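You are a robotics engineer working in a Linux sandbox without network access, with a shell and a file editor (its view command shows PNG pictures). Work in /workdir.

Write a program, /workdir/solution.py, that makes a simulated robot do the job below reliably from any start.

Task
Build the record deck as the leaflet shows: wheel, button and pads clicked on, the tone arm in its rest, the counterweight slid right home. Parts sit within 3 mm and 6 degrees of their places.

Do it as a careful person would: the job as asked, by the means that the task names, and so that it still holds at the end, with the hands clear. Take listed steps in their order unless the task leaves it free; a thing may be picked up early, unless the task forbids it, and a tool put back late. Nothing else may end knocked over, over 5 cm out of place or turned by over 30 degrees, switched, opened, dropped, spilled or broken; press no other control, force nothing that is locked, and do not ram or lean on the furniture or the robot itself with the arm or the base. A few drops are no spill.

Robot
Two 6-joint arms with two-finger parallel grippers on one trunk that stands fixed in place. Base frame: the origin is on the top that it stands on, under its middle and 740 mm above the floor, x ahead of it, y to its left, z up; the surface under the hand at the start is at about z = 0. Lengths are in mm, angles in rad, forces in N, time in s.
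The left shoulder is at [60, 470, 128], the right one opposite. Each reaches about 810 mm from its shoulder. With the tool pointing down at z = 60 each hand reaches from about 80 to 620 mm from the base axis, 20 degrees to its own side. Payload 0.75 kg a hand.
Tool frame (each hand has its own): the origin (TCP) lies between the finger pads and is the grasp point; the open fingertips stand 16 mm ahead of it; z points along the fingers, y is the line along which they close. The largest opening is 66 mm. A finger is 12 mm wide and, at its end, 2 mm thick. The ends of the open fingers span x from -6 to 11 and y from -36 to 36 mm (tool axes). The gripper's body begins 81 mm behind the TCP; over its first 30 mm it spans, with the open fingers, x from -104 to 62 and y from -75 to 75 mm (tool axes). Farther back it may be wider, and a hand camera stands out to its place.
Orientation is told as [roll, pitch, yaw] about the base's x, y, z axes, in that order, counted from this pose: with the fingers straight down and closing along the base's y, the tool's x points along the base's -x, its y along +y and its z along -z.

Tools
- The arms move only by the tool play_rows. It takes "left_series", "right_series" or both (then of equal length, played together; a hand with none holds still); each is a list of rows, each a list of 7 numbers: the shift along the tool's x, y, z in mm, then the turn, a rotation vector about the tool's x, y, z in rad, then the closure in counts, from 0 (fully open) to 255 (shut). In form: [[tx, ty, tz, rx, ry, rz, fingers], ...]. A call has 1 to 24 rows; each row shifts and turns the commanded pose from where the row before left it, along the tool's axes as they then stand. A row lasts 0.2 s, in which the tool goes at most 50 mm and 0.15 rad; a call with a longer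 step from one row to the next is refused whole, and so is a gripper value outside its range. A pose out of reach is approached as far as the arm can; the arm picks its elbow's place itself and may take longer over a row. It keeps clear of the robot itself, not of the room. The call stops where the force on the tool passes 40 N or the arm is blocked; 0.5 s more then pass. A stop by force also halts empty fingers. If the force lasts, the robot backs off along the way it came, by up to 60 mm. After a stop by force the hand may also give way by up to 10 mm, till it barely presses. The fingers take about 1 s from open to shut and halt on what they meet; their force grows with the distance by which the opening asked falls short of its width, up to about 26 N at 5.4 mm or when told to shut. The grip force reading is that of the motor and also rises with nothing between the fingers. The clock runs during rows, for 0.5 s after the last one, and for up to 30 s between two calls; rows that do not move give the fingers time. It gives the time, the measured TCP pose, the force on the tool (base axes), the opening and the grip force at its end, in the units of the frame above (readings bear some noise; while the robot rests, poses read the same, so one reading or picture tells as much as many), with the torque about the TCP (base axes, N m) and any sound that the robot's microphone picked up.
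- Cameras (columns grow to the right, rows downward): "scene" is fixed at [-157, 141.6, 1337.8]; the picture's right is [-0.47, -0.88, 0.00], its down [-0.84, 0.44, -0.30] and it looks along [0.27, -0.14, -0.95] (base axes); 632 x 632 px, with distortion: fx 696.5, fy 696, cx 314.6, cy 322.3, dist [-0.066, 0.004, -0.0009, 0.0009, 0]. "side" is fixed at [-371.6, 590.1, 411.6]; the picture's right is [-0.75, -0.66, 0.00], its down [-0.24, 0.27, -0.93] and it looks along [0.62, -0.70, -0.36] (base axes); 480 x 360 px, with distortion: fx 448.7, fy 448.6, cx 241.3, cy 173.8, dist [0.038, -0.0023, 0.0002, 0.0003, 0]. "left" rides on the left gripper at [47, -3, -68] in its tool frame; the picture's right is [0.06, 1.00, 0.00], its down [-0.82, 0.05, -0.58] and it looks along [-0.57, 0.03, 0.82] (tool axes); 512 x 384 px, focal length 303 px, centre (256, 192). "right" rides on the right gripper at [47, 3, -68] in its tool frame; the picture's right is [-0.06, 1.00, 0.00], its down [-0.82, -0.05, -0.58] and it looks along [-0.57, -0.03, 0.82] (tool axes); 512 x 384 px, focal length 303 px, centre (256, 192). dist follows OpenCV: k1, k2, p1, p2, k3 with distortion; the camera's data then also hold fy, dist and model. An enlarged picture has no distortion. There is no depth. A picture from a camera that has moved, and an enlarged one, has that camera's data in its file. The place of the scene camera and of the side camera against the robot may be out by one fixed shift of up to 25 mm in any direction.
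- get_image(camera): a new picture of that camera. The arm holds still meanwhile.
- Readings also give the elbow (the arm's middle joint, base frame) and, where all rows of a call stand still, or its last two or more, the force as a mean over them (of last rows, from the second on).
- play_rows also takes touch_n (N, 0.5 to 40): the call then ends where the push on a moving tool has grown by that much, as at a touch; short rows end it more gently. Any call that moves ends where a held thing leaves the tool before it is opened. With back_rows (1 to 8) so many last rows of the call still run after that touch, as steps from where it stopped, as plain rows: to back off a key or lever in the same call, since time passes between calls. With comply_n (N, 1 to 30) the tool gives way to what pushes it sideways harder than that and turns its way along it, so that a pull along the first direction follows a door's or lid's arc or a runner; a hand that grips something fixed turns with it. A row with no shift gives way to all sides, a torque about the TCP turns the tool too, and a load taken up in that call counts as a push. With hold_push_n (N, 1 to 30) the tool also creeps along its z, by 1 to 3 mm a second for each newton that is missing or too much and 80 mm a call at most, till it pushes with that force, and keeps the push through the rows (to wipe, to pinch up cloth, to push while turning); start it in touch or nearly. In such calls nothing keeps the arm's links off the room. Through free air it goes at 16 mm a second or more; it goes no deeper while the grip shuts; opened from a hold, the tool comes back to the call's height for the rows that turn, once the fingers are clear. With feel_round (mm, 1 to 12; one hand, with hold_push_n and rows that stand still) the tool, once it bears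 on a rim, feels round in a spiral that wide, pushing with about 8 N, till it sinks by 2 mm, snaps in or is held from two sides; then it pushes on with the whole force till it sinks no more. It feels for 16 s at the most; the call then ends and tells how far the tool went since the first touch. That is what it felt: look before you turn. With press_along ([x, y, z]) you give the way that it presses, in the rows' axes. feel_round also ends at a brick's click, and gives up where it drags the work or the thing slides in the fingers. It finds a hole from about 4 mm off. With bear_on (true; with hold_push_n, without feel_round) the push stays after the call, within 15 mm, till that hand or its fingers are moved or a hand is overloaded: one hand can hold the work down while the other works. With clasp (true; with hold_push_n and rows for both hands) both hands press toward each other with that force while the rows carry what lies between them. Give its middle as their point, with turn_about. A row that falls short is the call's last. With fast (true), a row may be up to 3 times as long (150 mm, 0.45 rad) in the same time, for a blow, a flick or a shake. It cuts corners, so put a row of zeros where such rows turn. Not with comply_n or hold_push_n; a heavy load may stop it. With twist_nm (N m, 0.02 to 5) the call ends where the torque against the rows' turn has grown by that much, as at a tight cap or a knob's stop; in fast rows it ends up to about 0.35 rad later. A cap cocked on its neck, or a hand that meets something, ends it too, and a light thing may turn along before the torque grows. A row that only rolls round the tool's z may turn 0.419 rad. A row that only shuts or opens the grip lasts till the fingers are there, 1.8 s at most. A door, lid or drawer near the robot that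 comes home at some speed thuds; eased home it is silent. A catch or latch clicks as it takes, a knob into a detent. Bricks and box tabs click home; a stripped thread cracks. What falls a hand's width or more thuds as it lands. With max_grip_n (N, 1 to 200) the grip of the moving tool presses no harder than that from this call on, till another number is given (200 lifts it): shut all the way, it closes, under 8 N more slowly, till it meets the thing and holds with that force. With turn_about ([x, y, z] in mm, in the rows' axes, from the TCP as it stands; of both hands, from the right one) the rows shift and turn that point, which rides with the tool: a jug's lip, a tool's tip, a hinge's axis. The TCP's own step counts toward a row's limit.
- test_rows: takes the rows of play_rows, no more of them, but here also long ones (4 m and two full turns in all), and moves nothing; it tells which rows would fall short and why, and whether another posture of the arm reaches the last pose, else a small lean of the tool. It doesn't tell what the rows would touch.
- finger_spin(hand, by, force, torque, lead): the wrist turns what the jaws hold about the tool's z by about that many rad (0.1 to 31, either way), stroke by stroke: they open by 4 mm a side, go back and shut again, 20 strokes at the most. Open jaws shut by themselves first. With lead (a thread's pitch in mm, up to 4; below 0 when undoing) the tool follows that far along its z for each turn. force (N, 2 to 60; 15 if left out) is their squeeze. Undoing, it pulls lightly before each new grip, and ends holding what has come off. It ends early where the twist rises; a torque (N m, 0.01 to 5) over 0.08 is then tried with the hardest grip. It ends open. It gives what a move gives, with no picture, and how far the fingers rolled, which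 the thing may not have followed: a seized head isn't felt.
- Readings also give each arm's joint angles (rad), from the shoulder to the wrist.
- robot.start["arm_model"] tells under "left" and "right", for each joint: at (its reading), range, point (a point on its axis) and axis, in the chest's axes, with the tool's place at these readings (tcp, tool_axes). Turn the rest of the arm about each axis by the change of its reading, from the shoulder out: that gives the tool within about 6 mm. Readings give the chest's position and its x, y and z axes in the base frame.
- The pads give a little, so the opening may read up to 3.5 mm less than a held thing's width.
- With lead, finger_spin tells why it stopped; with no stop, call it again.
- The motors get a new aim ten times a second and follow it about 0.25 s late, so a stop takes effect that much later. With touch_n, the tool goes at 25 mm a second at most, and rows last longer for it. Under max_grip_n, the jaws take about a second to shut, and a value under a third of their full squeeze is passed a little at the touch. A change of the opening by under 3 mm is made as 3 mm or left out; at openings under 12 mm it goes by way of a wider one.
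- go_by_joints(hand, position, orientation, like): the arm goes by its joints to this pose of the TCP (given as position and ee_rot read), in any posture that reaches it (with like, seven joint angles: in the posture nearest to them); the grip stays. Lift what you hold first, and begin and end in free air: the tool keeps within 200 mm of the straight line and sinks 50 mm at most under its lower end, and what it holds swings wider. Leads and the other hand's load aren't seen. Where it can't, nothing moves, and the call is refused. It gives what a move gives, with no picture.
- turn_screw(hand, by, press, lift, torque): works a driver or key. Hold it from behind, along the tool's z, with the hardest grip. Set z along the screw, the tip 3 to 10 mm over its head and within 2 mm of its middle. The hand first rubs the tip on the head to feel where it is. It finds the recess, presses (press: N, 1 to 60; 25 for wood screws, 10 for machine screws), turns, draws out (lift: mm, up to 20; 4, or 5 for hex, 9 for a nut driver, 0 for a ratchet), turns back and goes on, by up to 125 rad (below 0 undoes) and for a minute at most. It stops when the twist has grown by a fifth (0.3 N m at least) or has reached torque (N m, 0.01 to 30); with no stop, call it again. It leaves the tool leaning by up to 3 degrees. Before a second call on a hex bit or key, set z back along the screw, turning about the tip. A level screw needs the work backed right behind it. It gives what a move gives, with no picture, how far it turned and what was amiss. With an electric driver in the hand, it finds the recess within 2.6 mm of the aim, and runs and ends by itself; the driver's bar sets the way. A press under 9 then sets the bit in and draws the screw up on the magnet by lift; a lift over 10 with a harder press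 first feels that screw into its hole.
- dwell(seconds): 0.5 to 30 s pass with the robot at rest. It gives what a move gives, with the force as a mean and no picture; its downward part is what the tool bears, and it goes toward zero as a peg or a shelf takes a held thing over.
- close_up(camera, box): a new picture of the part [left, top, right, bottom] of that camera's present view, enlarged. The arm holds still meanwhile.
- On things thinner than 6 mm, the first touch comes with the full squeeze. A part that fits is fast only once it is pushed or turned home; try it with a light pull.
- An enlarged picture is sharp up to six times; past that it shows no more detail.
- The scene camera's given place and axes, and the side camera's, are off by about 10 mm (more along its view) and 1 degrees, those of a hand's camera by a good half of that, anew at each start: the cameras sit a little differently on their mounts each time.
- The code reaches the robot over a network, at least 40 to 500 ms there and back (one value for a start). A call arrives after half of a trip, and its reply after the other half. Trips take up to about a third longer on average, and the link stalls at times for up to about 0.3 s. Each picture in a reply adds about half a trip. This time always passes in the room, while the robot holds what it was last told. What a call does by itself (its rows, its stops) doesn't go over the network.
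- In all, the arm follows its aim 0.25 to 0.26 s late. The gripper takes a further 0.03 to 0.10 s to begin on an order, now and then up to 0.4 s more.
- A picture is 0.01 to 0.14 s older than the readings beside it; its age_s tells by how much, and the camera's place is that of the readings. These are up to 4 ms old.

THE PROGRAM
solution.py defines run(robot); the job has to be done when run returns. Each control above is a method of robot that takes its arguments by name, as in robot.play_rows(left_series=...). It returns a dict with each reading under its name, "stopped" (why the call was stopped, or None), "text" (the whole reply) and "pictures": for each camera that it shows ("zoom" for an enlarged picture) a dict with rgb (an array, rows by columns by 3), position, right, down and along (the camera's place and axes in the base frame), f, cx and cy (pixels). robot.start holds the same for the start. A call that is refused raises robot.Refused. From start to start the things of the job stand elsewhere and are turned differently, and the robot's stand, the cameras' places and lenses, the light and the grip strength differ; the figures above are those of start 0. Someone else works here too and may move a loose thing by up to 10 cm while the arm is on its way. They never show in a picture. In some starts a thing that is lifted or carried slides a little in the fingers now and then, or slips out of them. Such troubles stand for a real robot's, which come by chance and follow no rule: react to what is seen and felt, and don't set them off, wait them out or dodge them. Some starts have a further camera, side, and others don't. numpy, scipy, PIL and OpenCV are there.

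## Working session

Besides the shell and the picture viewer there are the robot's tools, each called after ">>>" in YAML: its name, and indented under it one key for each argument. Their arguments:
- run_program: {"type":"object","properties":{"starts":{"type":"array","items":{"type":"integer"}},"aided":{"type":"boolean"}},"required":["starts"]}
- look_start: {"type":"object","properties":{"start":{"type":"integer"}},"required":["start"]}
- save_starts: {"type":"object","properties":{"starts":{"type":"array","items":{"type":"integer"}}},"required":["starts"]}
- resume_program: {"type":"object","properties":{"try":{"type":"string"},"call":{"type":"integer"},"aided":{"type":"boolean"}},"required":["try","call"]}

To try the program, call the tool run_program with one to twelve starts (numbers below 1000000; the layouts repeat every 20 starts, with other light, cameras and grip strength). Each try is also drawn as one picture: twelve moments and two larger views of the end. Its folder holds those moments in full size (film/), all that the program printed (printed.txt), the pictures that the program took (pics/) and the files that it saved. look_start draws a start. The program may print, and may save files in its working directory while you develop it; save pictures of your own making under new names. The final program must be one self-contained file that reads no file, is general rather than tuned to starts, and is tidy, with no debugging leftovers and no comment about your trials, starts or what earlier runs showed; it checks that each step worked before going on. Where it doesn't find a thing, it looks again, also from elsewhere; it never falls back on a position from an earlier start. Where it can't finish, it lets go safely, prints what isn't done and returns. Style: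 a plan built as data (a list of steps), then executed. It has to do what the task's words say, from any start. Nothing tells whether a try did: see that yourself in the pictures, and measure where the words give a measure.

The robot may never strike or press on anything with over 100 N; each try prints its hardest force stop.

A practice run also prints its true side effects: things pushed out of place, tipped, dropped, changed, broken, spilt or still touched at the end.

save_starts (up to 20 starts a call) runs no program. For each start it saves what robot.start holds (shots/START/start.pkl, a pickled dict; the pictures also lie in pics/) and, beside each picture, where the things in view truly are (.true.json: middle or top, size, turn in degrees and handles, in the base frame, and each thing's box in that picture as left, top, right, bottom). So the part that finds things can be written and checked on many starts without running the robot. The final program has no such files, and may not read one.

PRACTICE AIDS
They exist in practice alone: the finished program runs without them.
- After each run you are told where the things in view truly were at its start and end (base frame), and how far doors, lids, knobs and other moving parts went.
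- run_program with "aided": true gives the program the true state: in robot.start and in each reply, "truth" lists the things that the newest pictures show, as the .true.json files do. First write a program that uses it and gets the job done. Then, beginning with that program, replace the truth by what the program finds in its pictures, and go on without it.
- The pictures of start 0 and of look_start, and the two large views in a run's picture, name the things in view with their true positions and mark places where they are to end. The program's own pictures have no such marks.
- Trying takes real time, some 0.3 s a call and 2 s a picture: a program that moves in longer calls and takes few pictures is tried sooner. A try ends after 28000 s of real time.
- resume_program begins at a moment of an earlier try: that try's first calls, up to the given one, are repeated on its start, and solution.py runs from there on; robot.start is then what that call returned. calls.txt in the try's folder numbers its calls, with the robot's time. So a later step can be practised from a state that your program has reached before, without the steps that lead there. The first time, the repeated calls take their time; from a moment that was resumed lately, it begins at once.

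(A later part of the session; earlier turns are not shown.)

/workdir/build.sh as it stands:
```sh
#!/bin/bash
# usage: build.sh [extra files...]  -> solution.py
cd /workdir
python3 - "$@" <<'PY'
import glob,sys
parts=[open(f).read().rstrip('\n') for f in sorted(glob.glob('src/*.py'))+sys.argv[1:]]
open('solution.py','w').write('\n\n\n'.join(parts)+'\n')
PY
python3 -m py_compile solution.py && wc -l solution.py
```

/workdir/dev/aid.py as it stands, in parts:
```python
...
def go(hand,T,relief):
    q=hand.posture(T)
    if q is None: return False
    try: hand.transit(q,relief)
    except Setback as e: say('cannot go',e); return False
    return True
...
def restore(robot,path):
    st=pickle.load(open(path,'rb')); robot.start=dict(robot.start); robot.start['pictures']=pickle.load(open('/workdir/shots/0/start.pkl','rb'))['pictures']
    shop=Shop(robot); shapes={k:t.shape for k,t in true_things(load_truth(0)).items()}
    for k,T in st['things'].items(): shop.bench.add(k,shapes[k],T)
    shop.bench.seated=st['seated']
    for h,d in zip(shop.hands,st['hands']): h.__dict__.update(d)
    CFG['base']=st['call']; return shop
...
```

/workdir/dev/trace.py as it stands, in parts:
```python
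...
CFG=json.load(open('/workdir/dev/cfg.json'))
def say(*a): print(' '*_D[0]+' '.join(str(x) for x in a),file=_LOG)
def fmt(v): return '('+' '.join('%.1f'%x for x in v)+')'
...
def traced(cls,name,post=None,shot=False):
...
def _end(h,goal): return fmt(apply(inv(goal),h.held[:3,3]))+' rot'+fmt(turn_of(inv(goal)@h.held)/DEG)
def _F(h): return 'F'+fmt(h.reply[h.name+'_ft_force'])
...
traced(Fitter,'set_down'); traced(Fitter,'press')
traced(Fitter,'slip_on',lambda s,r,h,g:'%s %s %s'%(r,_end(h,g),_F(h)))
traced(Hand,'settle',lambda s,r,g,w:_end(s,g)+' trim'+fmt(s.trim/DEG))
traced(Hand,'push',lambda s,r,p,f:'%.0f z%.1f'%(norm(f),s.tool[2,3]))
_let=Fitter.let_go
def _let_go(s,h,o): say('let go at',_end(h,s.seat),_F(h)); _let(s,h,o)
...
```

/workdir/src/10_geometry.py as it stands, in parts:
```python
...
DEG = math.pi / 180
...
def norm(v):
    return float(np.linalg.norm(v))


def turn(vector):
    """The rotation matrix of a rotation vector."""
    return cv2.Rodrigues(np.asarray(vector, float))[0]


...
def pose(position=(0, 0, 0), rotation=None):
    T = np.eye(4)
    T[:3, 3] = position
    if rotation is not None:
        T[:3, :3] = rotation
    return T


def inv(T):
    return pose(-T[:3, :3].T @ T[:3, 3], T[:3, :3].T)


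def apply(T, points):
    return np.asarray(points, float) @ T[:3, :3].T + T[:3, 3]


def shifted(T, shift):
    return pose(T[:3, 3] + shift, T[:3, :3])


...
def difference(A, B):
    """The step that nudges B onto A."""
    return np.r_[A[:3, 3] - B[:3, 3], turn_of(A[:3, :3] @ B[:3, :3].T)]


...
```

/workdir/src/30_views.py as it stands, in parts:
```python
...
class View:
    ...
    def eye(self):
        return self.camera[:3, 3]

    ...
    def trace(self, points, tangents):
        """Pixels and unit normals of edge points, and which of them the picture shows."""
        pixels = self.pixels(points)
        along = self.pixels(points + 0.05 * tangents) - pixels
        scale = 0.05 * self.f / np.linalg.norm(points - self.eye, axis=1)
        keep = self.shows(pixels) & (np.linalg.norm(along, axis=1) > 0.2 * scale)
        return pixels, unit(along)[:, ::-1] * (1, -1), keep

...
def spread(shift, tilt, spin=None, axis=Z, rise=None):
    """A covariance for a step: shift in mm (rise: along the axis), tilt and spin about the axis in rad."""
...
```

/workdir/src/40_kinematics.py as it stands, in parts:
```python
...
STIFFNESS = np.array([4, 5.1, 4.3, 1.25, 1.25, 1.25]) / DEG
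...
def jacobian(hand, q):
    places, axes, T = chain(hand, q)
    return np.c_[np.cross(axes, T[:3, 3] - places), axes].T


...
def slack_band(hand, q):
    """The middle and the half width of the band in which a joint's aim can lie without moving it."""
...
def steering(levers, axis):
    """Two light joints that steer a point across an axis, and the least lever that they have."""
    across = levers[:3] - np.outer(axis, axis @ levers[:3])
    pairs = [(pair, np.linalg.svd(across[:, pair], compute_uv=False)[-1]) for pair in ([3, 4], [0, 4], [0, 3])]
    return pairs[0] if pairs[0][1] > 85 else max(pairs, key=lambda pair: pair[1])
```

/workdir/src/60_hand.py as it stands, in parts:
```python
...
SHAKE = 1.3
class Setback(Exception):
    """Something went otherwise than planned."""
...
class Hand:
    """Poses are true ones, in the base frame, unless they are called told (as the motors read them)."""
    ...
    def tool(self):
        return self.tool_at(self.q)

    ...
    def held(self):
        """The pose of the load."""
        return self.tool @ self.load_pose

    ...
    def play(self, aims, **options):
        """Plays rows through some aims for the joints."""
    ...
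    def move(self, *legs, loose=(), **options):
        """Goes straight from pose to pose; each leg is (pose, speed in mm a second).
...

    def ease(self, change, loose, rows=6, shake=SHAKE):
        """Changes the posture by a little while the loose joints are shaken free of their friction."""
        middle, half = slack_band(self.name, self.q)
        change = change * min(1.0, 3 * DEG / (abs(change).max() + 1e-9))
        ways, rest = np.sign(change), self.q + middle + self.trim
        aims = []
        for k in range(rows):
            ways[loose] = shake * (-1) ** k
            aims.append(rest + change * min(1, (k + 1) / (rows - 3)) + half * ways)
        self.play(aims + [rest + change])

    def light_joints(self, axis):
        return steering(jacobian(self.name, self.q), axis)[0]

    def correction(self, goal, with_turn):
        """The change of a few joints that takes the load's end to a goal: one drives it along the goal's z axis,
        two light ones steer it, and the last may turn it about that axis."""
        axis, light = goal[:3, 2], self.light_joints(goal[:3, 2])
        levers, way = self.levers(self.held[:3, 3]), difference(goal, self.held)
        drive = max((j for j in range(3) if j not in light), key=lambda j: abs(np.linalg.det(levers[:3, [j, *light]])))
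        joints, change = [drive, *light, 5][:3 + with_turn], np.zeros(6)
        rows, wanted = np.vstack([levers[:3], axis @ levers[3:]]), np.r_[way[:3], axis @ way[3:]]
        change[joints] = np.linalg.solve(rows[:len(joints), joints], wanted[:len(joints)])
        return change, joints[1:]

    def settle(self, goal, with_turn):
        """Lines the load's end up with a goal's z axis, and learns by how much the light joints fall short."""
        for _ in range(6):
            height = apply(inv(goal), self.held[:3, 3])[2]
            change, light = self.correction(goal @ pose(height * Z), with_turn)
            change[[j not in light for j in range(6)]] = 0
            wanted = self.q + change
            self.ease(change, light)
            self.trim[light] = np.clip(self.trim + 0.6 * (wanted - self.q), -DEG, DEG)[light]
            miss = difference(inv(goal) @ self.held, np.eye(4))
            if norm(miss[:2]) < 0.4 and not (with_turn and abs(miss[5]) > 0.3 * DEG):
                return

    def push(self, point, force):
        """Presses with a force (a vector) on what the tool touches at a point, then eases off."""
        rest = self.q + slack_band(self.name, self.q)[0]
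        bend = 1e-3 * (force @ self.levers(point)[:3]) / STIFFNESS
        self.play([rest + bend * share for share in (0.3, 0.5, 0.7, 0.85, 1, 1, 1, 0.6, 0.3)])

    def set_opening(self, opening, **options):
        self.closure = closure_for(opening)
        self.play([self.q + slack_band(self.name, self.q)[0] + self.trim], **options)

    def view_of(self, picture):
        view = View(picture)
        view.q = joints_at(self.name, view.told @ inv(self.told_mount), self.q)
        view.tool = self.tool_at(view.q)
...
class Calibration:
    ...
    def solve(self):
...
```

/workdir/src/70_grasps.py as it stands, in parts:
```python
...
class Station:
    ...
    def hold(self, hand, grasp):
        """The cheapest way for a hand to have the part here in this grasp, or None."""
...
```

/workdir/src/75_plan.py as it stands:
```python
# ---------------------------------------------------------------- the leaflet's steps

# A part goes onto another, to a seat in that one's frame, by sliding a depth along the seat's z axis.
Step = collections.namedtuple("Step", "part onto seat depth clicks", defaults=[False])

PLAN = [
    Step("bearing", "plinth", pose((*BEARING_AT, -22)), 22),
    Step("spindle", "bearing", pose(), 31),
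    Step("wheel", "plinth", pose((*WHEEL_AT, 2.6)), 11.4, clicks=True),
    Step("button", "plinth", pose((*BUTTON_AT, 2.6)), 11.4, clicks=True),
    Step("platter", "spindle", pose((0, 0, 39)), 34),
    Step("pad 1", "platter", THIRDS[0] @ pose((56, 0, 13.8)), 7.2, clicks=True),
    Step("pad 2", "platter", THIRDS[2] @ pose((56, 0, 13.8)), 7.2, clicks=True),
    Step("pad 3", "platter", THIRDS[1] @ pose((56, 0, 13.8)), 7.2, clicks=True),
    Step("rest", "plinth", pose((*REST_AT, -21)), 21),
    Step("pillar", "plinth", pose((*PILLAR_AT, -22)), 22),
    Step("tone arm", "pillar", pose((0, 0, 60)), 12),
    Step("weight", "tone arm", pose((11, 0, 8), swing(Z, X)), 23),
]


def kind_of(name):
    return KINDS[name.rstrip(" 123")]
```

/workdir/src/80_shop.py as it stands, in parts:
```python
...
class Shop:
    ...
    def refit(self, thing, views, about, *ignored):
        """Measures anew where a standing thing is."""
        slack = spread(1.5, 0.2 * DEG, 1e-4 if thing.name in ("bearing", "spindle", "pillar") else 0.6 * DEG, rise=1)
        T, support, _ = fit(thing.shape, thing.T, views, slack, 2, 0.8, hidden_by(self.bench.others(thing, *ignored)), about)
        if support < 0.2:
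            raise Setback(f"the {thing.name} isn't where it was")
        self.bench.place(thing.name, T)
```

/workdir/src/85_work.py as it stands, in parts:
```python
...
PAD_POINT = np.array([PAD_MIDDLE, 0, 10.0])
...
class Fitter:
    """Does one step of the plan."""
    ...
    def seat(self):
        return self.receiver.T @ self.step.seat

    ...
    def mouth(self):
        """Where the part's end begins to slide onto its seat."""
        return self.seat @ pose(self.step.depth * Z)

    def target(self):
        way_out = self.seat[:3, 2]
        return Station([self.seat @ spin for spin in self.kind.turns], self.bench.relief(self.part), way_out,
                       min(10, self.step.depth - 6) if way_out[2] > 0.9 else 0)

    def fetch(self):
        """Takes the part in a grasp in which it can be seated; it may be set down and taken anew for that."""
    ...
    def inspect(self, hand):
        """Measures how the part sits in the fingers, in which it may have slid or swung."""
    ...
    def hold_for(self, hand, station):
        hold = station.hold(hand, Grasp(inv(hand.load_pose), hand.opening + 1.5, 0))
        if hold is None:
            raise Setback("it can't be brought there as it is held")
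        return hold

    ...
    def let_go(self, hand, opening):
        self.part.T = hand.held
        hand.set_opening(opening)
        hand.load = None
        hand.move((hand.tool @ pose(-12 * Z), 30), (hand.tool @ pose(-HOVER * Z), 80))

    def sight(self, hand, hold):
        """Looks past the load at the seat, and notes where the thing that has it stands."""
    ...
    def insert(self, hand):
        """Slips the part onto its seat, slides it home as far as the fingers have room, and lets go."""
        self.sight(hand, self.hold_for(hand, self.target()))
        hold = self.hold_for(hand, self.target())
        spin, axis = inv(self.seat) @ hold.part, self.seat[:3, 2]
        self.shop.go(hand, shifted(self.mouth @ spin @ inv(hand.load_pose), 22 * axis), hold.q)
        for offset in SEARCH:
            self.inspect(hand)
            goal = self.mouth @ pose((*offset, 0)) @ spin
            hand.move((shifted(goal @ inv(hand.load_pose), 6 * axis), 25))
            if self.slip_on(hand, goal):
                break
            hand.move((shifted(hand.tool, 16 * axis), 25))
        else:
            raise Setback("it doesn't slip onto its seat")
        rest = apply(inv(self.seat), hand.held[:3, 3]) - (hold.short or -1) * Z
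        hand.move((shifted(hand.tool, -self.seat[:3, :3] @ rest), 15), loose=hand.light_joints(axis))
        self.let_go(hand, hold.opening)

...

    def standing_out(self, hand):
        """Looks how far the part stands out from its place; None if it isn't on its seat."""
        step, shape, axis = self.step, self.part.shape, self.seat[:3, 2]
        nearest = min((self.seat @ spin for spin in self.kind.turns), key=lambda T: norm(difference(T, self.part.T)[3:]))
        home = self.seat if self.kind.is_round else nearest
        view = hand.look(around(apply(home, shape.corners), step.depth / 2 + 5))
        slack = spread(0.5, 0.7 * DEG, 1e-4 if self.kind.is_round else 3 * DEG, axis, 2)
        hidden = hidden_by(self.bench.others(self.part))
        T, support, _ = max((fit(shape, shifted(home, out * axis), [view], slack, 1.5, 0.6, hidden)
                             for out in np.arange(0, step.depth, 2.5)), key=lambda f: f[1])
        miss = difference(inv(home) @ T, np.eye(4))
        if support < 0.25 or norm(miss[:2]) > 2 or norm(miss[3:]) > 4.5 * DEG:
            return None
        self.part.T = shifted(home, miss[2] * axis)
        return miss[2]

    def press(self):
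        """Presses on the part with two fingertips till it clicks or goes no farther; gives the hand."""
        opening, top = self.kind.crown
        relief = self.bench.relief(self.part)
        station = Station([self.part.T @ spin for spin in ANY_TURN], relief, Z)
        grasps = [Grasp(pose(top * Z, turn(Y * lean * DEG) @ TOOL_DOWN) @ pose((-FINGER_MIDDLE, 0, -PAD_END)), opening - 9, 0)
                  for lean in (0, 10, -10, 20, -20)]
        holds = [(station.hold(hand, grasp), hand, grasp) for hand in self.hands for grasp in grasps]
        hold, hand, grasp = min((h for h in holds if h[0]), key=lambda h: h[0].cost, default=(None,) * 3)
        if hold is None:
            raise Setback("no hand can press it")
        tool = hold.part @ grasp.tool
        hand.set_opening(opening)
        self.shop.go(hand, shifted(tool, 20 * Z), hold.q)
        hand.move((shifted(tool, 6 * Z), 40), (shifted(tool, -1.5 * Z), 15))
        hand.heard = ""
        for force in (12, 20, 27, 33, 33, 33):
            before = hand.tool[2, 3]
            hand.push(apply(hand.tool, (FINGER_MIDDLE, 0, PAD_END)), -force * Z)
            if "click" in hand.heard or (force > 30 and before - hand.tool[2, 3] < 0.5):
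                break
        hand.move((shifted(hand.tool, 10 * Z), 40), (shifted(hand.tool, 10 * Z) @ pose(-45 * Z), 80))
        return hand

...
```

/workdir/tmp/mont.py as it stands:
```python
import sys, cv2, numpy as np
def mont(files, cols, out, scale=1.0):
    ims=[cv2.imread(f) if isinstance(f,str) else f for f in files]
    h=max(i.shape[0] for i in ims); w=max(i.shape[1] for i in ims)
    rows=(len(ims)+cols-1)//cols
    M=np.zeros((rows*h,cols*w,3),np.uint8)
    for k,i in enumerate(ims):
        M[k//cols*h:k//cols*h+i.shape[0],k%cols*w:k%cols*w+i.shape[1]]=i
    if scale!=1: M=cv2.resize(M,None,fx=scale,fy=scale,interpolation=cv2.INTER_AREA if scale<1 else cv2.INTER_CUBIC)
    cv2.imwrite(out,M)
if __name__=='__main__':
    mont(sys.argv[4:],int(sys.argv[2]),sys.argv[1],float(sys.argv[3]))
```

```bash
cd /workdir; cat > dev/exp9.py <<'E'
def experiment(robot):
    shop=restore(robot,CFG['resume']); step=[s for s in PLAN if s.part==CFG['part']][0]; f=Fitter(shop,step); hand=f.fetch()
    f.sight(hand,f.hold_for(hand,f.target())); hold=f.hold_for(hand,f.target()); spin,axis=inv(f.seat)@hold.part,f.seat[:3,2]
    shop.go(hand,shifted(f.mouth@spin@inv(hand.load_pose),22*axis),hold.q); f.inspect(hand); say('MAP call',robot.n)
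    end=lambda: apply(inv(f.mouth),hand.held[:3,3])
    for k,(off,rot,forces) in enumerate(CFG['offs']):
        goal=f.mouth@pose((*off,0),turn(np.array(rot)*DEG))@spin
        hand.move((shifted(goal@inv(hand.load_pose),7*axis),25))
        goal=pose(goal[:3,3],f.mouth[:3,:3]@spin[:3,:3])
        hand.settle(goal,False); a=end(); q=hand.q
        hand.ease(*hand.correction(goal@pose(-7*Z),False),9,1.0); b=end(); dq=hand.q-q
        say('OFF',off,rot,fmt(a),fmt(b),'tilt',fmt(np.cross(Z,hand.held[:3,2])[:2]/DEG),'elbow %.2f'%(dq[2]/DEG),_F(hand))
        for F in forces:
            if end()[2]<-8: break
            hand.push(hand.held[:3,3],-F*axis); say('  pushed',F,fmt(end()),_F(hand))
        if forces: f.inspect(hand); say('  seen',fmt(end()),'tilt',fmt(np.cross(Z,hand.held[:3,2])[:2]/DEG))
        hand.move((shifted(hand.tool,(10-end()[2])*axis),25),loose=hand.light_joints(axis))
        f.inspect(hand)
E
python3 - <<'E'
import json
o=(-.2,-.3)
offs=[(o,r,[]) for r in[(0,0,0),(0,0,6),(0,0,12),(3,0,0),(-3,0,0),(0,3,0),(0,-3,0),(0,0,0)]]+[(o,(0,0,0),[8,12,16,20])]*3+[(o,(0,0,0),[])]*2
json.dump(dict(resume='/workdir/runs/023_start0/ck_start.pkl',part='bearing',offs=offs),open('/workdir/dev/cfg.json','w'))
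E
./build.sh dev/world.py dev/trace.py dev/aid.py dev/exp9.py
```

```text
1634 solution.py
```

>>> resume_program:
  try: "023_start0"
  call: 35

```text
start 0: the program ran to its end; ended at 236 s after 111 calls; force stops 0; side effects: deck bearing is still touched; picture: runs/025_start0/film.png
truly, at the start (base frame, mm): brass bearing middle [186.0, -220.0, 24.0], turned -107.0 degrees; platter spindle middle [419.0, -274.0, 45.0], turned -104.0 degrees; spoked platter middle [340.0, 250.0, 31.0], turned -90.0 degrees; arm pillar middle [434.0, -340.0, 44.0], turned 39.0 degrees; arm rest middle [395.0, -235.0, 44.0], turned -90.0 degrees; silver tone arm middle [306.0, -375.0, 30.0], turned -90.0 degrees; counterweight middle [357.0, -269.0, 19.0], turned 109.0 degrees; drive wheel middle [131.0, -294.0, 12.0], turned 165.0 degrees; cream start button middle [322.0, -310.0, 17.0], turned -84.0 degrees; red record pad middle [151.0, 316.0, 10.0], turned 73.0 degrees; red record pad middle [42.0, 289.0, 6.0], turned -117.0 degrees; red record pad middle [204.0, 147.0, 14.0], turned -2.0 degrees; record deck plinth middle [270.0, -30.0, 26.0], turned -90.0 degrees; leaflet middle [562.0, 11.0, 133.0], turned -90.0 degrees; parts board middle [300.0, -310.0, 17.0], turned -90.0 degrees; parts board middle [300.0, 250.0, 14.0], turned -90.0 degrees
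truly, at the end (base frame, mm): brass bearing middle [270.0, 4.0, 63.0], turned -95.0 degrees; platter spindle middle [419.0, -274.0, 45.0], turned -104.0 degrees; spoked platter middle [340.0, 250.0, 31.0], turned -90.0 degrees; arm pillar middle [434.0, -340.0, 44.0], turned 39.0 degrees; arm rest middle [395.0, -235.0, 44.0], turned -90.0 degrees; silver tone arm middle [306.0, -375.0, 30.0], turned -90.0 degrees; counterweight middle [357.0, -269.0, 20.0], turned 109.0 degrees; drive wheel middle [131.0, -294.0, 12.0], turned 165.0 degrees; cream start button middle [322.0, -310.0, 17.0], turned -84.0 degrees; red record pad middle [151.0, 316.0, 10.0], turned 73.0 degrees; red record pad middle [42.0, 289.0, 6.0], turned -117.0 degrees; red record pad middle [204.0, 147.0, 14.0], turned -2.0 degrees; record deck plinth middle [270.0, -30.0, 26.0], turned -90.0 degrees; parts board middle [300.0, 250.0, 14.0], turned -90.0 degrees; leaflet middle [562.0, 11.0, 133.0], turned -90.0 degrees; parts board middle [300.0, -310.0, 17.0], turned -90.0 degrees
```

```bash
cd /workdir; d=$(ls -d runs/* | tail -1); grep -vE "settle|^push" $d/log.txt | cut -c1-150 | head -60
```

```text
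 confirm #4 s0.69 d(-0.5 0.0 0.9 -0.0 -0.1 -0.0) v1  
 inspect #9 s0.67 d(0.1 -0.1 0.0 0.3 0.4 0.0) v2 open 23.0 
take #9  right cost 5.4 lean 0 w24 op42 short2 tool(3.0 0.0 36.3) 
refit #12 s0.63 d(-0.6 0.0 -0.8 0.1 -0.0 -0.0) v4  
inspect #14 s0.51 d(0.0 -0.0 -0.1 -0.1 -0.0 0.0) v5 open 23.0 
MAP call 14
OFF [-0.2, -0.3] [0, 0, 0] (-0.0 -0.0 5.3) (-0.3 -0.4 -2.7) tilt (-0.7 0.2) elbow -0.26 F(0.4 -0.5 0.5)
inspect #21 s0.48 d(0.1 0.2 0.1 0.4 -0.2 0.0) v6 open 23.0 
OFF [-0.2, -0.3] [0, 0, 6] (-0.2 -0.1 6.9) (-0.1 0.1 -2.3) tilt (-0.5 0.2) elbow -0.26 F(0.1 -1.2 0.2)
inspect #30 s0.48 d(0.0 -0.0 0.0 -0.1 -0.0 -0.0) v7 open 23.0 
OFF [-0.2, -0.3] [0, 0, 12] (0.1 -0.4 7.0) (-0.1 -0.5 -2.7) tilt (-0.7 0.2) elbow -0.15 F(0.1 1.3 3.7)
inspect #35 s0.45 d(0.0 0.0 0.0 0.1 0.0 -0.0) v8 open 23.0 
OFF [-0.2, -0.3] [3, 0, 0] (-0.3 -0.2 5.9) (-0.2 -0.4 -2.8) tilt (2.4 0.3) elbow 0.09 F(0.0 -0.1 0.5)
inspect #41 s0.47 d(0.1 0.0 -0.0 0.1 -0.1 -0.0) v9 open 23.0 
OFF [-0.2, -0.3] [-3, 0, 0] (-0.5 -0.5 9.5) (0.1 0.1 -3.1) tilt (-3.2 0.1) elbow -0.01 F(0.2 -0.8 -0.1)
inspect #46 s0.49 d(-0.1 -0.3 0.0 -0.6 0.2 -0.0) v10 open 23.0 
OFF [-0.2, -0.3] [0, 3, 0] (0.1 -0.4 5.3) (0.0 -0.2 -3.4) tilt (-0.4 3.0) elbow 0.06 F(-2.5 -4.8 -4.3)
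inspect #51 s0.46 d(0.0 0.1 0.0 0.1 -0.1 0.0) v11 open 23.0 
OFF [-0.2, -0.3] [0, -3, 0] (-0.2 -0.5 5.9) (-0.2 0.1 -2.9) tilt (-0.5 -2.7) elbow -0.06 F(0.0 0.2 1.2)
inspect #56 s0.47 d(-0.0 -0.0 0.0 -0.1 0.0 -0.0) v12 open 23.0 
OFF [-0.2, -0.3] [0, 0, 0] (0.2 -0.2 6.7) (0.0 0.0 -2.7) tilt (-0.5 -0.1) elbow -0.08 F(0.1 -0.3 1.6)
inspect #61 s0.47 d(-0.0 -0.1 0.0 -0.2 0.0 -0.0) v13 open 23.0 
OFF [-0.2, -0.3] [0, 0, 0] (-0.2 -0.1 6.4) (-0.1 -0.2 -2.5) tilt (-0.5 0.0) elbow 0.07 F(1.1 -1.4 1.5)
  pushed 8 (-0.4 -0.0 -3.2) F(0.8 3.2 0.2)
  pushed 12 (-0.6 -0.8 -4.7) F(0.3 0.5 -0.1)
  pushed 16 (-0.8 -1.0 -6.1) F(-0.9 -2.0 -3.1)
  pushed 20 (-0.7 -1.7 -7.7) F(-0.2 -1.7 -0.1)
inspect #71 s0.39 d(0.7 1.8 0.3 3.6 -1.5 -0.0) v14 open 23.0 
  seen (-0.0 0.1 -7.4) tilt (3.0 -1.4)
inspect #73 s0.48 d(0.2 0.4 -0.0 0.9 -0.5 -0.0) v15 open 23.0 
OFF [-0.2, -0.3] [0, 0, 0] (-0.4 -0.1 8.8) (-0.5 -0.9 -2.8) tilt (-0.7 0.2) elbow 0.06 F(-1.0 -1.0 -0.8)
  pushed 8 (-0.5 -0.9 -3.2) F(2.3 3.3 -0.3)
  pushed 12 (-0.6 -0.9 -4.7) F(2.1 3.5 0.1)
  pushed 16 (-0.6 -1.1 -5.2) F(-0.8 -3.5 -5.5)
  pushed 20 (-0.6 -1.2 -6.8) F(-1.7 -2.4 -2.8)
inspect #82 s0.47 d(0.2 0.9 0.1 1.9 -0.4 -0.0) v16 open 23.0 
  seen (-0.4 -0.3 -6.7) tilt (1.3 -0.4)
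inspect #84 s0.52 d(0.4 1.0 -0.1 2.0 -0.9 -0.0) v17 open 23.0 
OFF [-0.2, -0.3] [0, 0, 0] (0.1 1.1 14.2) (0.2 0.7 -3.6) tilt (-0.7 0.4) elbow -0.47 F(-2.0 -5.5 -2.8)
  pushed 8 (0.2 0.7 -3.6) F(-1.7 -3.9 -3.3)
  pushed 12 (-0.0 0.5 -5.1) F(-2.9 -4.7 -6.8)
  pushed 16 (-0.1 -0.2 -6.9) F(1.5 1.7 0.9)
  pushed 20 (-0.1 -0.5 -9.6) F(0.7 3.7 -0.1)
inspect #97 s0.50 d(-0.2 0.0 0.2 0.0 0.5 -0.0) v18 open 22.8 
  seen (-0.3 -0.5 -9.4) tilt (-0.9 0.9)
inspect #99 s0.51 d(-0.2 -0.5 -0.1 -1.1 0.3 0.0) v19 open 22.8 
OFF [-0.2, -0.3] [0, 0, 0] (-0.1 0.1 4.2) (-0.5 -0.8 -2.6) tilt (-0.7 0.5) elbow -0.40 F(0.2 -1.0 -1.1)
inspect #106 s0.55 d(0.2 0.4 -0.0 0.9 -0.4 -0.0) v20 open 22.8 
OFF [-0.2, -0.3] [0, 0, 0] (-0.0 -0.5 7.7) (-0.4 -0.8 -2.6) tilt (-0.8 0.1) elbow -0.29 F(0.1 0.8 3.8)
inspect #111 s0.53 d(0.1 0.2 0.0 0.3 -0.2 0.0) v21 open 22.8 
calls 111 real 241.66702961921692 cpu 8.754301414
```

```bash
cd /workdir
python3 - <<'E'
p='src/60_hand.py'; s=open(p).read()
a=s.index('    def ease('); b=s.index('    def set_opening(')
s=s[:a]+'''    def light_joints(self, axis):
        return steering(jacobian(self.name, self.q), axis)[0]

    def ease(self, change, loose, rows=6, bend=0.0):
        """Changes the posture by a little while the loose joints are shaken free of their friction.

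        bend is how far the joints' aims have to lead for a force that the tool is to put on something.
        """
        middle, half = slack_band(self.name, self.q)
        change = change * min(1.0, 3 * DEG / (abs(change).max() + 1e-9))
        ways, rest = np.sign(change), self.q + middle + self.trim + bend
        aims = []
        for k in range(rows):
            ways[loose] = SHAKE * (-1) ** k
            aims.append(rest + change * min(1, (k + 1) / (rows - 3)) + half * ways)
        self.play(aims + [rest + change])

    def correction(self, rider, goal, with_turn):
        """The change of a few joints that takes a frame riding with the tool to a goal: one drives it along
        the goal's z axis, two light ones steer it, and the last may turn it about that axis."""
        axis, light, now = goal[:3, 2], self.light_joints(goal[:3, 2]), self.tool @ rider
        levers, way = self.levers(now[:3, 3]), difference(goal, now)
        drive = max((j for j in range(3) if j not in light), key=lambda j: abs(np.linalg.det(levers[:3, [j, *light]])))
        joints, change = [drive, *light, 5][:3 + with_turn], np.zeros(6)
        rows, wanted = np.vstack([levers[:3], axis @ levers[3:]]), np.r_[way[:3], axis @ way[3:]]
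        change[joints] = np.linalg.solve(rows[:len(joints), joints], wanted[:len(joints)])
        return change, joints[1:]

    def miss(self, rider, goal):
        """Where a frame riding with the tool stands against a goal, in the goal's axes."""
        return difference(inv(goal) @ self.tool @ rider, np.eye(4))

    def settle(self, rider, goal, with_turn=False):
        """Lines a riding frame up with a goal's z axis, and learns by how much the light joints fall short."""
        for _ in range(6):
            change, light = self.correction(rider, goal @ pose(self.miss(rider, goal)[2] * Z), with_turn)
            change[[j not in light for j in range(6)]] = 0
            wanted = self.q + change
            self.ease(change, light)
            self.trim[light] = np.clip(self.trim + 0.6 * (wanted - self.q), -DEG, DEG)[light]
            miss = self.miss(rider, goal)
            if norm(miss[:2]) < 0.4 and not (with_turn and abs(miss[5]) > 0.3 * DEG):
                return

    def drive(self, rider, goal, most, with_turn=False):
        """Drives a riding frame down a goal's z axis in short strokes, pressing harder while it lags.

        Ends at the goal, at a click, or where the most force gets it no farther; gives the way that is left.
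        """
        force, stroke, self.heard = 0.0, 3.0, ""
        left = self.miss(rider, goal)[2]
        while left > 0.3 and "click" not in self.heard:
            stroke = min(stroke, left + 1)
            levers = self.levers((self.tool @ rider)[:3, 3])[:3]
            self.ease(*self.correction(rider, goal @ pose((left - stroke) * Z), with_turn),
                      bend=-1e-3 * force * (goal[:3, 2] @ levers) / STIFFNESS)
            gained, left = left - self.miss(rider, goal)[2], self.miss(rider, goal)[2]
            if gained < 0.5 and force >= most:
                break
            lag = 1 - gained / stroke
            force = float(np.clip(force + (5 * lag if lag > 0.3 or lag < 0 else 0), 0, most))
            stroke = 3.0 if lag > 0.3 or force else 6.0
        return left

'''+s[b:]
open(p,'w').write(s)

p='src/85_work.py'; s=open(p).read()
a=s.index('        rest = apply(inv(self.seat), hand.held'); b=s.index('    def standing_out')
s=s[:a]+'''        grip = pose(apply(inv(hand.load_pose), PAD_POINT)[2] * Z)
        hand.drive(hand.load_pose @ grip, self.seat @ pose(hold.short * Z) @ spin @ grip, 18, not self.kind.is_round)
        self.let_go(hand, hold.opening)

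    def slip_on(self, hand, goal):
        """Brings the part's end through the mouth; tells whether it went in."""
        with_turn = not self.kind.is_round
        hand.settle(hand.load_pose, goal, with_turn)
        for _ in range(3):
            depth = min(-3.5, hand.miss(hand.load_pose, goal)[2] - 3)
            hand.ease(*hand.correction(hand.load_pose, goal @ pose(depth * Z), with_turn), 9)
            if hand.miss(hand.load_pose, goal)[2] < -1.7:
                self.inspect(hand)
                miss = hand.miss(hand.load_pose, goal)
                if miss[2] < -1.5 or norm(miss[:2]) > 2.5:
                    return norm(miss[:2]) < 2.5
        return False

'''+s[b:]
a=s.index('        hand.move((shifted(tool, 6 * Z), 40)'); b=s.index('        hand.move((shifted(hand.tool, 10 * Z), 40)')
s=s[:a]+'''        hand.move((shifted(tool, 6 * Z), 40))
        crown = hold.part @ pose(top * Z)
        tips, out = inv(tool) @ crown, apply(inv(self.seat), self.part.T[:3, 3])[2]
        hand.settle(tips, crown)
        hand.drive(tips, crown @ pose(-(out + 4) * Z), 30)
'''+s[b:]
s=s.replace('''        slack = spread(0.5, 0.7 * DEG, 1e-4''','''        slack = spread(0.5, 1.5 * DEG, 1e-4''')
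open(p,'w').write(s)

p='dev/trace.py'; s=open(p).read()
a=s.index("traced(Hand,'settle'"); b=s.index('_let=Fitter')
s=s[:a]+'''_E=[]; _ease=Hand.ease
def _ease2(s,change,loose,rows=6,bend=0.):
    try: _ease(s,change,loose,rows,bend)
    finally: _E.append((s.tool,float(norm(np.linalg.pinv(s.levers(s.tool[:3,3])[:3].T)@(bend*STIFFNESS)))*1e3))
Hand.ease=_ease2
def _path(s,rider,goal):
    o=' '.join(fmt(apply(inv(goal),(T@rider)[:3,3]))+('%.0f'%F if F else '') for T,F in _E); del _E[:]; return o
traced(Hand,'settle',lambda s,r,rider,g,*a:_path(s,rider,g))
traced(Hand,'drive',lambda s,r,rider,g,*a:_path(s,rider,g)+' '+_F(s))
'''+s[b:]
s=s.replace("lambda s,r,h,g:'%s %s %s'%(r,_end(h,g),_F(h)))","lambda s,r,h,g:'%s %s %s'%(r,_path(h,h.load_pose,g),_F(h)))")
open(p,'w').write(s)
E
echo '{"resume":"/workdir/runs/023_start0/ck_start.pkl","pkl":1}' > dev/cfg.json; ./build.sh dev/world.py dev/trace.py dev/aid.py
```

```text
1636 solution.py
```

>>> resume_program:
  try: "023_start0"
  call: 35

```text
start 0: the program ran to its end; ended at 202 s after 85 calls; force stops 0; side effects: none; picture: runs/026_start0/film.png
truly, at the start (base frame, mm): brass bearing middle [186.0, -220.0, 24.0], turned -107.0 degrees; platter spindle middle [419.0, -274.0, 45.0], turned -104.0 degrees; spoked platter middle [340.0, 250.0, 31.0], turned -90.0 degrees; arm pillar middle [434.0, -340.0, 44.0], turned 39.0 degrees; arm rest middle [395.0, -235.0, 44.0], turned -90.0 degrees; silver tone arm middle [306.0, -375.0, 30.0], turned -90.0 degrees; counterweight middle [357.0, -269.0, 19.0], turned 109.0 degrees; drive wheel middle [131.0, -294.0, 12.0], turned 165.0 degrees; cream start button middle [322.0, -310.0, 17.0], turned -84.0 degrees; red record pad middle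 [151.0, 316.0, 10.0], turned 73.0 degrees; red record pad middle [42.0, 289.0, 6.0], turned -117.0 degrees; red record pad middle [204.0, 147.0, 14.0], turned -2.0 degrees; record deck plinth middle [270.0, -30.0, 26.0], turned -90.0 degrees; leaflet middle [562.0, 11.0, 133.0], turned -90.0 degrees; parts board middle [300.0, -310.0, 17.0], turned -90.0 degrees; parts board middle [300.0, 250.0, 14.0], turned -90.0 degrees
truly, at the end (base frame, mm): brass bearing middle [269.0, 5.0, 32.0], turned -105.0 degrees; platter spindle middle [419.0, -274.0, 45.0], turned -104.0 degrees; spoked platter middle [340.0, 250.0, 31.0], turned -90.0 degrees; arm pillar middle [434.0, -340.0, 44.0], turned 39.0 degrees; arm rest middle [395.0, -235.0, 44.0], turned -90.0 degrees; silver tone arm middle [306.0, -375.0, 30.0], turned -90.0 degrees; counterweight middle [357.0, -269.0, 20.0], turned 109.0 degrees; drive wheel middle [131.0, -294.0, 12.0], turned 165.0 degrees; cream start button middle [322.0, -310.0, 17.0], turned -84.0 degrees; red record pad middle [151.0, 316.0, 10.0], turned 73.0 degrees; red record pad middle [42.0, 289.0, 6.0], turned -117.0 degrees; red record pad middle [204.0, 147.0, 14.0], turned -2.0 degrees; record deck plinth middle [270.0, -30.0, 26.0], turned -90.0 degrees; parts board middle [300.0, 250.0, 14.0], turned -90.0 degrees; leaflet middle [562.0, 11.0, 133.0], turned -90.0 degrees; parts board middle [300.0, -310.0, 17.0], turned -90.0 degrees
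FAILED ^^^^^^^
  File "solution.py", line 1634, in experiment
    say('==',step.part); Fitter(shop,step).run(); checkpoint(shop,step.part)
                         ~~~~~~~~~~~~~~~~~~~~~^^
  File "solution.py", line 1462, in run
    raise Setback("it doesn't go home")
<run_path>.Setback: it doesn't go home
```

```bash
cd /workdir; ./L "" 70 330
```

```text
/workdir/runs/026_start0
== bearing
 confirm #4 s0.70 d(-0.6 -0.1 0.9 -0.0 -0.1 -0.0) v1  
 inspect #9 s0.66 d(0.5 -0.2 -0.1 -0.1 -0.3 0.0) v2 open 23.0 
take #9  right cost 5.4 lean 0 w24 op42 short2 tool(3.0 0.0 36.3) 
refit #12 s0.64 d(-0.6 0.0 -0.9 0.0 -0.0 -0.0) v4  
inspect #14 s0.53 d(0.0 -0.0 -0.1 -0.1 -0.1 -0.0) v5 open 23.0 
 settle #16  (0.4 -0.1 4.8) 
 inspect #19 s0.44 d(0.0 0.0 -0.0 0.1 -0.0 -0.0) v6 open 23.0 
slip_on #19  True (0.3 0.0 -1.7) (0.4 -0.0 -2.4) F(-1.0 -1.9 -2.6) 
drive #27  (0.7 0.2 15.6) (0.1 0.1 13.4)5 (0.2 0.1 13.4)5 (-0.2 -0.1 10.6)10 (-0.0 -0.2 10.0)10 (-0.9 0.3 4.5)14 (-0.9 0.2 3.0)10 (-0.9 0.1 -1.1)12 F(2.2 2.8 6.7) 
let go at (-0.8 -1.6 2.9) rot(-1.5 1.4 60.0) F(2.2 2.8 6.7)
standing_out #30 s0.76 d(-0.3 -0.7 3.3 0.3 -0.4 -0.0) v7 3.3 
 settle #40  (0.8 0.1 7.6) (-1.1 -0.3 7.8) (0.4 -0.3 7.7) (-0.3 -0.2 8.2) 
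 drive #50  (0.4 0.6 12.2) (-0.0 0.8 7.9) (0.3 1.2 7.8) (0.4 1.2 7.7)5 (0.4 1.1 6.6)10 (0.4 1.0 5.7)13 (0.4 1.1 5.7)16 (0.3 1.1 5.7)21 (0.3 1.1 5.7)26 (0.3 1.2 5.6)30 F(3.5 -7.4 28.5) 
press #51   
standing_out #52 s0.72 d(-0.2 -0.1 1.9 -0.4 -0.3 -0.0) v8 1.9 
 settle #57  (0.0 0.2 6.9) 
 drive #66  (-0.1 -0.1 9.0) (-1.0 0.6 5.8) (-0.9 1.0 5.8)2 (-0.9 0.9 5.8)7 (-0.9 0.9 5.8)12 (-0.8 1.0 5.8)17 (-0.9 1.0 5.7)22 (-0.9 1.1 5.7)27 (-0.8 1.1 5.7)30 F(1.4 -5.3 27.4) 
press #67   
standing_out #68 s0.71 d(-0.2 0.1 1.9 -0.5 -0.2 -0.0) v9 1.9 
 settle #75  (1.1 -0.0 7.1) (-0.9 0.3 7.6) (-0.3 0.0 8.0) 
 drive #84  (-0.5 0.2 10.5) (0.1 0.4 5.7) (0.4 0.0 5.7) (0.6 -0.1 5.7)5 (0.5 -0.1 5.7)10 (0.6 -0.1 5.7)15 (0.6 -0.1 5.7)20 (0.6 0.1 5.7)25 (0.6 0.1 5.7)30 F(3.3 -9.5 28.1) 
press #85   
Traceback (most recent call last):
  File "solution.py", line 1567, in run
    try: experiment(robot)
         ~~~~~~~~~~^^^^^^^
  File "solution.py", line 1634, in experiment
    say('==',step.part); Fitter(shop,step).run(); checkpoint(shop,step.part)
                         ~~~~~~~~~~~~~~~~~~~~~^^
  File "solution.py", line 1462, in run
    raise Setback("it doesn't go home")
<run_path>.Setback: it doesn't go home

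calls 85 real 193.85891103744507 cpu 9.63114601
```

```bash
cd /workdir; python3 - <<'E'
p='src/85_work.py'; s=open(p).read()
a=s.index('        for _ in range(3):\n            out = self.standing_out')
s=s[:a]+'''        for presses in range(3):
            out = self.standing_out(hand)
            if out is None:
                raise Setback("it isn't on its seat")
            if out < (2.2 if presses else 0.9) and (clicked or not self.step.clicks):
                self.bench.seated[self.step.part] = self.step.onto
                return
            hand = self.press()
            clicked = clicked or "click" in hand.heard
        raise Setback("it doesn't go home")
'''
open(p,'w').write(s)
E
sed -i 's/pose((\*BEARING_AT, -22)), 22/pose((*BEARING_AT, -21)), 21/; s/pose((\*PILLAR_AT, -22)), 22/pose((*PILLAR_AT, -21)), 21/' src/75_plan.py
sed -i 's/slack = spread(1.5, 0.2 \* DEG, 1e-4 if thing.name in ("bearing", "spindle", "pillar") else 0.6 \* DEG, rise=1)/slack = spread(1.5, 1e-4, 1e-4 if thing.name in ("bearing", "spindle", "pillar") else 0.6 * DEG, rise=0.02)/' src/80_shop.py
./build.sh dev/world.py dev/trace.py dev/aid.py
```

```text
1635 solution.py
```

>>> resume_program:
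  try: "023_start0"
  call: 35

```text
start 0: the program ran to its end; ended at 367 s after 183 calls; force stops 0; side effects: none; picture: runs/027_start0/film.png
truly, at the start (base frame, mm): brass bearing middle [186.0, -220.0, 24.0], turned -107.0 degrees; platter spindle middle [419.0, -274.0, 45.0], turned -104.0 degrees; spoked platter middle [340.0, 250.0, 31.0], turned -90.0 degrees; arm pillar middle [434.0, -340.0, 44.0], turned 39.0 degrees; arm rest middle [395.0, -235.0, 44.0], turned -90.0 degrees; silver tone arm middle [306.0, -375.0, 30.0], turned -90.0 degrees; counterweight middle [357.0, -269.0, 19.0], turned 109.0 degrees; drive wheel middle [131.0, -294.0, 12.0], turned 165.0 degrees; cream start button middle [322.0, -310.0, 17.0], turned -84.0 degrees; red record pad middle [151.0, 316.0, 10.0], turned 73.0 degrees; red record pad middle [42.0, 289.0, 6.0], turned -117.0 degrees; red record pad middle [204.0, 147.0, 14.0], turned -2.0 degrees; record deck plinth middle [270.0, -30.0, 26.0], turned -90.0 degrees; leaflet middle [562.0, 11.0, 133.0], turned -90.0 degrees; parts board middle [300.0, -310.0, 17.0], turned -90.0 degrees; parts board middle [300.0, 250.0, 14.0], turned -90.0 degrees
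truly, at the end (base frame, mm): brass bearing middle [269.0, 4.0, 32.0], turned -105.0 degrees; platter spindle middle [269.0, 4.0, 53.0], turned -123.0 degrees; spoked platter middle [340.0, 250.0, 31.0], turned -90.0 degrees; arm pillar middle [434.0, -340.0, 44.0], turned 39.0 degrees; arm rest middle [395.0, -235.0, 44.0], turned -90.0 degrees; silver tone arm middle [306.0, -375.0, 30.0], turned -90.0 degrees; counterweight middle [357.0, -269.0, 20.0], turned 109.0 degrees; drive wheel middle [341.0, 76.0, 56.0], turned -105.0 degrees; cream start button middle [322.0, -310.0, 17.0], turned -84.0 degrees; red record pad middle [151.0, 316.0, 10.0], turned 73.0 degrees; red record pad middle [42.0, 289.0, 6.0], turned -117.0 degrees; red record pad middle [204.0, 147.0, 14.0], turned -2.0 degrees; record deck plinth middle [270.0, -30.0, 26.0], turned -90.0 degrees; parts board middle [300.0, 250.0, 14.0], turned -90.0 degrees; leaflet middle [562.0, 11.0, 133.0], turned -90.0 degrees; parts board middle [300.0, -310.0, 17.0], turned -90.0 degrees
FAILED ^^^^^^^
  File "solution.py", line 1633, in experiment
    say('==',step.part); Fitter(shop,step).run(); checkpoint(shop,step.part)
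                         ~~~~~~~~~~~~~~~~~~~~~^^
  File "solution.py", line 1461, in run
    raise Setback("it doesn't go home")
<run_path>.Setback: it doesn't go home
```

```bash
cd /workdir; ./L "" 90 300
```

```text
/workdir/runs/027_start0
== bearing
 confirm #4 s0.70 d(-0.7 -0.1 1.0 0.0 -0.1 -0.0) v1  
 inspect #9 s0.66 d(0.4 -0.1 -0.0 -0.3 -0.6 -0.0) v2 open 23.0 
take #9  right cost 5.4 lean 0 w24 op42 short2 tool(3.0 0.0 36.3) 
refit #12 s0.61 d(-0.6 -0.3 -0.0 -0.0 0.0 -0.0) v4  
inspect #15 s0.52 d(0.0 -0.0 -0.1 -0.1 -0.1 0.0) v5 open 23.0 
 settle #22  (1.0 -0.5 4.8) (0.5 0.1 4.8) (-0.5 0.1 5.2) (-0.4 -0.1 5.3) (0.4 0.2 6.6) (0.3 0.0 6.3) 
 inspect #24 s0.38 d(0.1 -0.4 0.2 -0.7 -0.3 0.0) v6 open 23.0 
slip_on #24  True (-0.5 -0.4 -1.7) F(0.8 1.3 -0.9) 
drive #33  (-0.1 0.2 16.0) (0.0 -0.0 15.1)3 (-0.0 -0.1 13.3)6 (-0.2 -0.1 11.4)8 (-0.6 -0.1 8.7)10 (-0.8 -0.1 6.9)10 (-0.7 0.3 2.5)12 (-0.7 0.1 0.7)10 (-0.8 0.2 -1.0)12 F(-0.7 -1.2 6.3) 
let go at (-0.7 -1.6 1.0) rot(-1.9 1.5 59.9) F(-0.7 -1.2 6.3)
standing_out #36 s0.76 d(-0.5 0.1 1.6 0.3 -0.3 -0.0) v7 1.6 
 settle #44  (-0.5 -0.6 7.5) (0.2 -0.3 7.8) 
 drive #54  (0.4 0.8 10.7) (0.2 0.9 5.7) (0.8 0.7 5.4) (0.7 0.8 5.4)5 (0.8 0.9 4.5)10 (0.8 0.9 4.1)13 (0.7 1.0 4.0)17 (0.7 1.0 4.0)22 (0.7 1.1 4.0)27 (0.7 1.2 4.0)30 F(4.0 -8.2 26.7) 
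press #55   
standing_out #56 s0.72 d(-0.5 0.8 0.1 -0.5 -0.4 -0.0) v8 0.1 
== CHECKPOINT bearing call 91 clock 148.2
== spindle
 confirm #60 s0.70 d(-0.5 0.4 0.3 -0.3 0.1 -0.0) v9  
 inspect #65 s0.63 d(-0.1 -0.8 0.4 -0.2 -0.4 -0.2) v10 open 6.0 
take #65  right cost 2.5 lean 12 w7 op25 short0 tool(3.1 0.0 56.2) 
refit #70 s0.77 d(-0.5 -0.3 -0.0 0.0 -0.0 -0.0) v12  
inspect #72 s0.59 d(0.3 -0.6 -0.9 -0.7 -0.3 0.0) v13 open 6.0 
 settle #76  (0.0 -0.5 5.7) (-0.5 0.4 5.3) (-0.2 -0.0 5.5) 
 inspect #78 s0.37 d(-1.1 1.6 0.5 1.2 0.7 0.0) v14 open 6.0 
slip_on #78  True (-2.0 -0.0 -4.1) F(0.4 -0.4 -0.4) 
drive #87  (-0.9 -0.1 23.8) (-0.9 0.3 17.7) (-0.8 0.6 11.3) (-1.0 0.6 6.4) (-1.3 1.1 3.7) (-1.0 0.8 0.6)3 (-1.1 0.9 0.6)3 (-1.2 1.0 0.6)8 (-1.1 0.6 0.1)13 F(1.2 3.8 8.3) 
let go at (-1.4 -0.6 0.1) rot(-2.5 0.4 -44.5) F(1.2 3.8 8.3)
standing_out #90 s0.77 d(-0.3 -0.3 0.2 -0.7 0.1 0.0) v15 0.2 
== CHECKPOINT spindle call 125 clock 200.8
== wheel
 confirm #95 s0.37 d(-0.1 -0.1 0.4 0.3 1.0 -0.0) v16  
 inspect #100 s0.35 d(5.1 -1.3 -3.8 -4.2 -15.6 -0.9) v17 open 21.4 
take #100  right cost 7.8 lean 50 w23 op41 short0 tool(8.7 0.0 23.9) 
refit #105 s0.63 d(-0.5 -0.1 -0.0 -0.0 0.0 -0.0) v19  
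inspect #108 s0.47 d(-1.1 -4.9 -5.0 -16.2 3.7 -0.1) v20 open 21.4 
 settle #115  (1.1 1.0 3.5) (-1.2 0.3 5.3) (0.1 -1.5 4.3) (0.8 0.5 4.0) (-0.1 0.8 5.0) (-0.7 -0.7 5.1) 
 inspect #117 s0.50 d(-0.0 0.0 -0.0 -0.1 0.0 -0.0) v21 open 21.6 
slip_on #117  True (-0.4 -0.8 -3.6) F(1.0 0.6 -1.1) 
 # 122 play_rows | heard: snap
drive #122  (-0.2 -0.4 3.6) (-0.5 -0.1 0.7) (-0.9 -0.5 1.0)2 (0.1 -0.5 0.6)8 (0.4 -0.5 -0.5)12 F(5.7 10.5 6.8) 
let go at (-1.0 -0.7 -0.5) rot(-2.1 -0.4 -105.2) F(5.7 10.5 6.8)
standing_out #125 s0.54 d(-0.5 0.7 0.1 -0.3 0.3 0.0) v22 0.1 
 settle #133  (0.8 0.2 7.9) (0.0 0.0 8.1) 
 drive #143  (0.5 0.7 10.0) (0.0 0.4 5.4) (-0.2 1.1 5.4) (-0.2 1.1 5.4)5 (-0.2 1.3 5.4)10 (-0.3 1.3 5.4)15 (-0.2 1.4 5.4)20 (-0.3 1.5 5.4)25 (-0.3 1.5 5.4)30 (-0.3 1.4 5.4)30 F(4.0 -4.4 29.9) 
press #144   
standing_out #145 s0.53 d(0.3 0.5 -0.3 0.9 0.7 0.0) v23 -0.3 
 settle #154  (-0.6 0.3 7.3) (1.1 0.3 7.0) (-0.7 0.0 7.1) (0.6 -0.1 7.1) (0.1 -0.3 7.2) 
 drive #163  (-0.6 -0.1 8.1) (-0.8 0.5 5.4) (-0.8 0.5 5.4)3 (-0.8 0.5 5.5)8 (-0.8 0.5 5.4)13 (-0.8 0.5 5.4)18 (-0.8 0.5 5.4)23 (-0.8 0.5 5.4)28 (-0.8 0.5 5.4)30 F(2.2 -3.0 27.3) 
press #164   
standing_out #165 s0.51 d(0.4 0.5 -0.3 1.2 0.9 0.0) v24 -0.3 
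 settle #173  (-0.8 0.2 6.7) (0.7 0.2 6.7) (-1.2 -0.3 7.0) (0.4 0.0 7.1) 
 drive #182  (-0.6 0.1 6.0) (-0.4 1.0 5.3) (-0.4 1.0 5.3)4 (-0.4 1.1 5.4)9 (-0.4 1.1 5.3)14 (-0.4 1.1 5.3)19 (-0.4 1.2 5.3)24 (-0.4 1.2 5.3)29 (-0.4 1.2 5.3)30 F(4.1 -4.9 29.1) 
press #183   
Traceback (most recent call last):
  File "solution.py", line 1566, in run
    try: experiment(robot)
         ~~~~~~~~~~^^^^^^^
  File "solution.py", line 1633, in experiment
    say('==',step.part); Fitter(shop,step).run(); checkpoint(shop,step.part)
                         ~~~~~~~~~~~~~~~~~~~~~^^
  File "solution.py", line 1461, in run
    raise Setback("it doesn't go home")
<run_path>.Setback: it doesn't go home

calls 183 real 400.17667746543884 cpu 18.979462696
```

```bash
cd /workdir; r=runs/027_start0; python3 tmp/mont.py tmp/m.png 3 1 $r/v009*.jpg $r/v01[034]*.jpg $r/v01[67]*.jpg $r/v02[012]*.jpg
```

```text
(no output)
```

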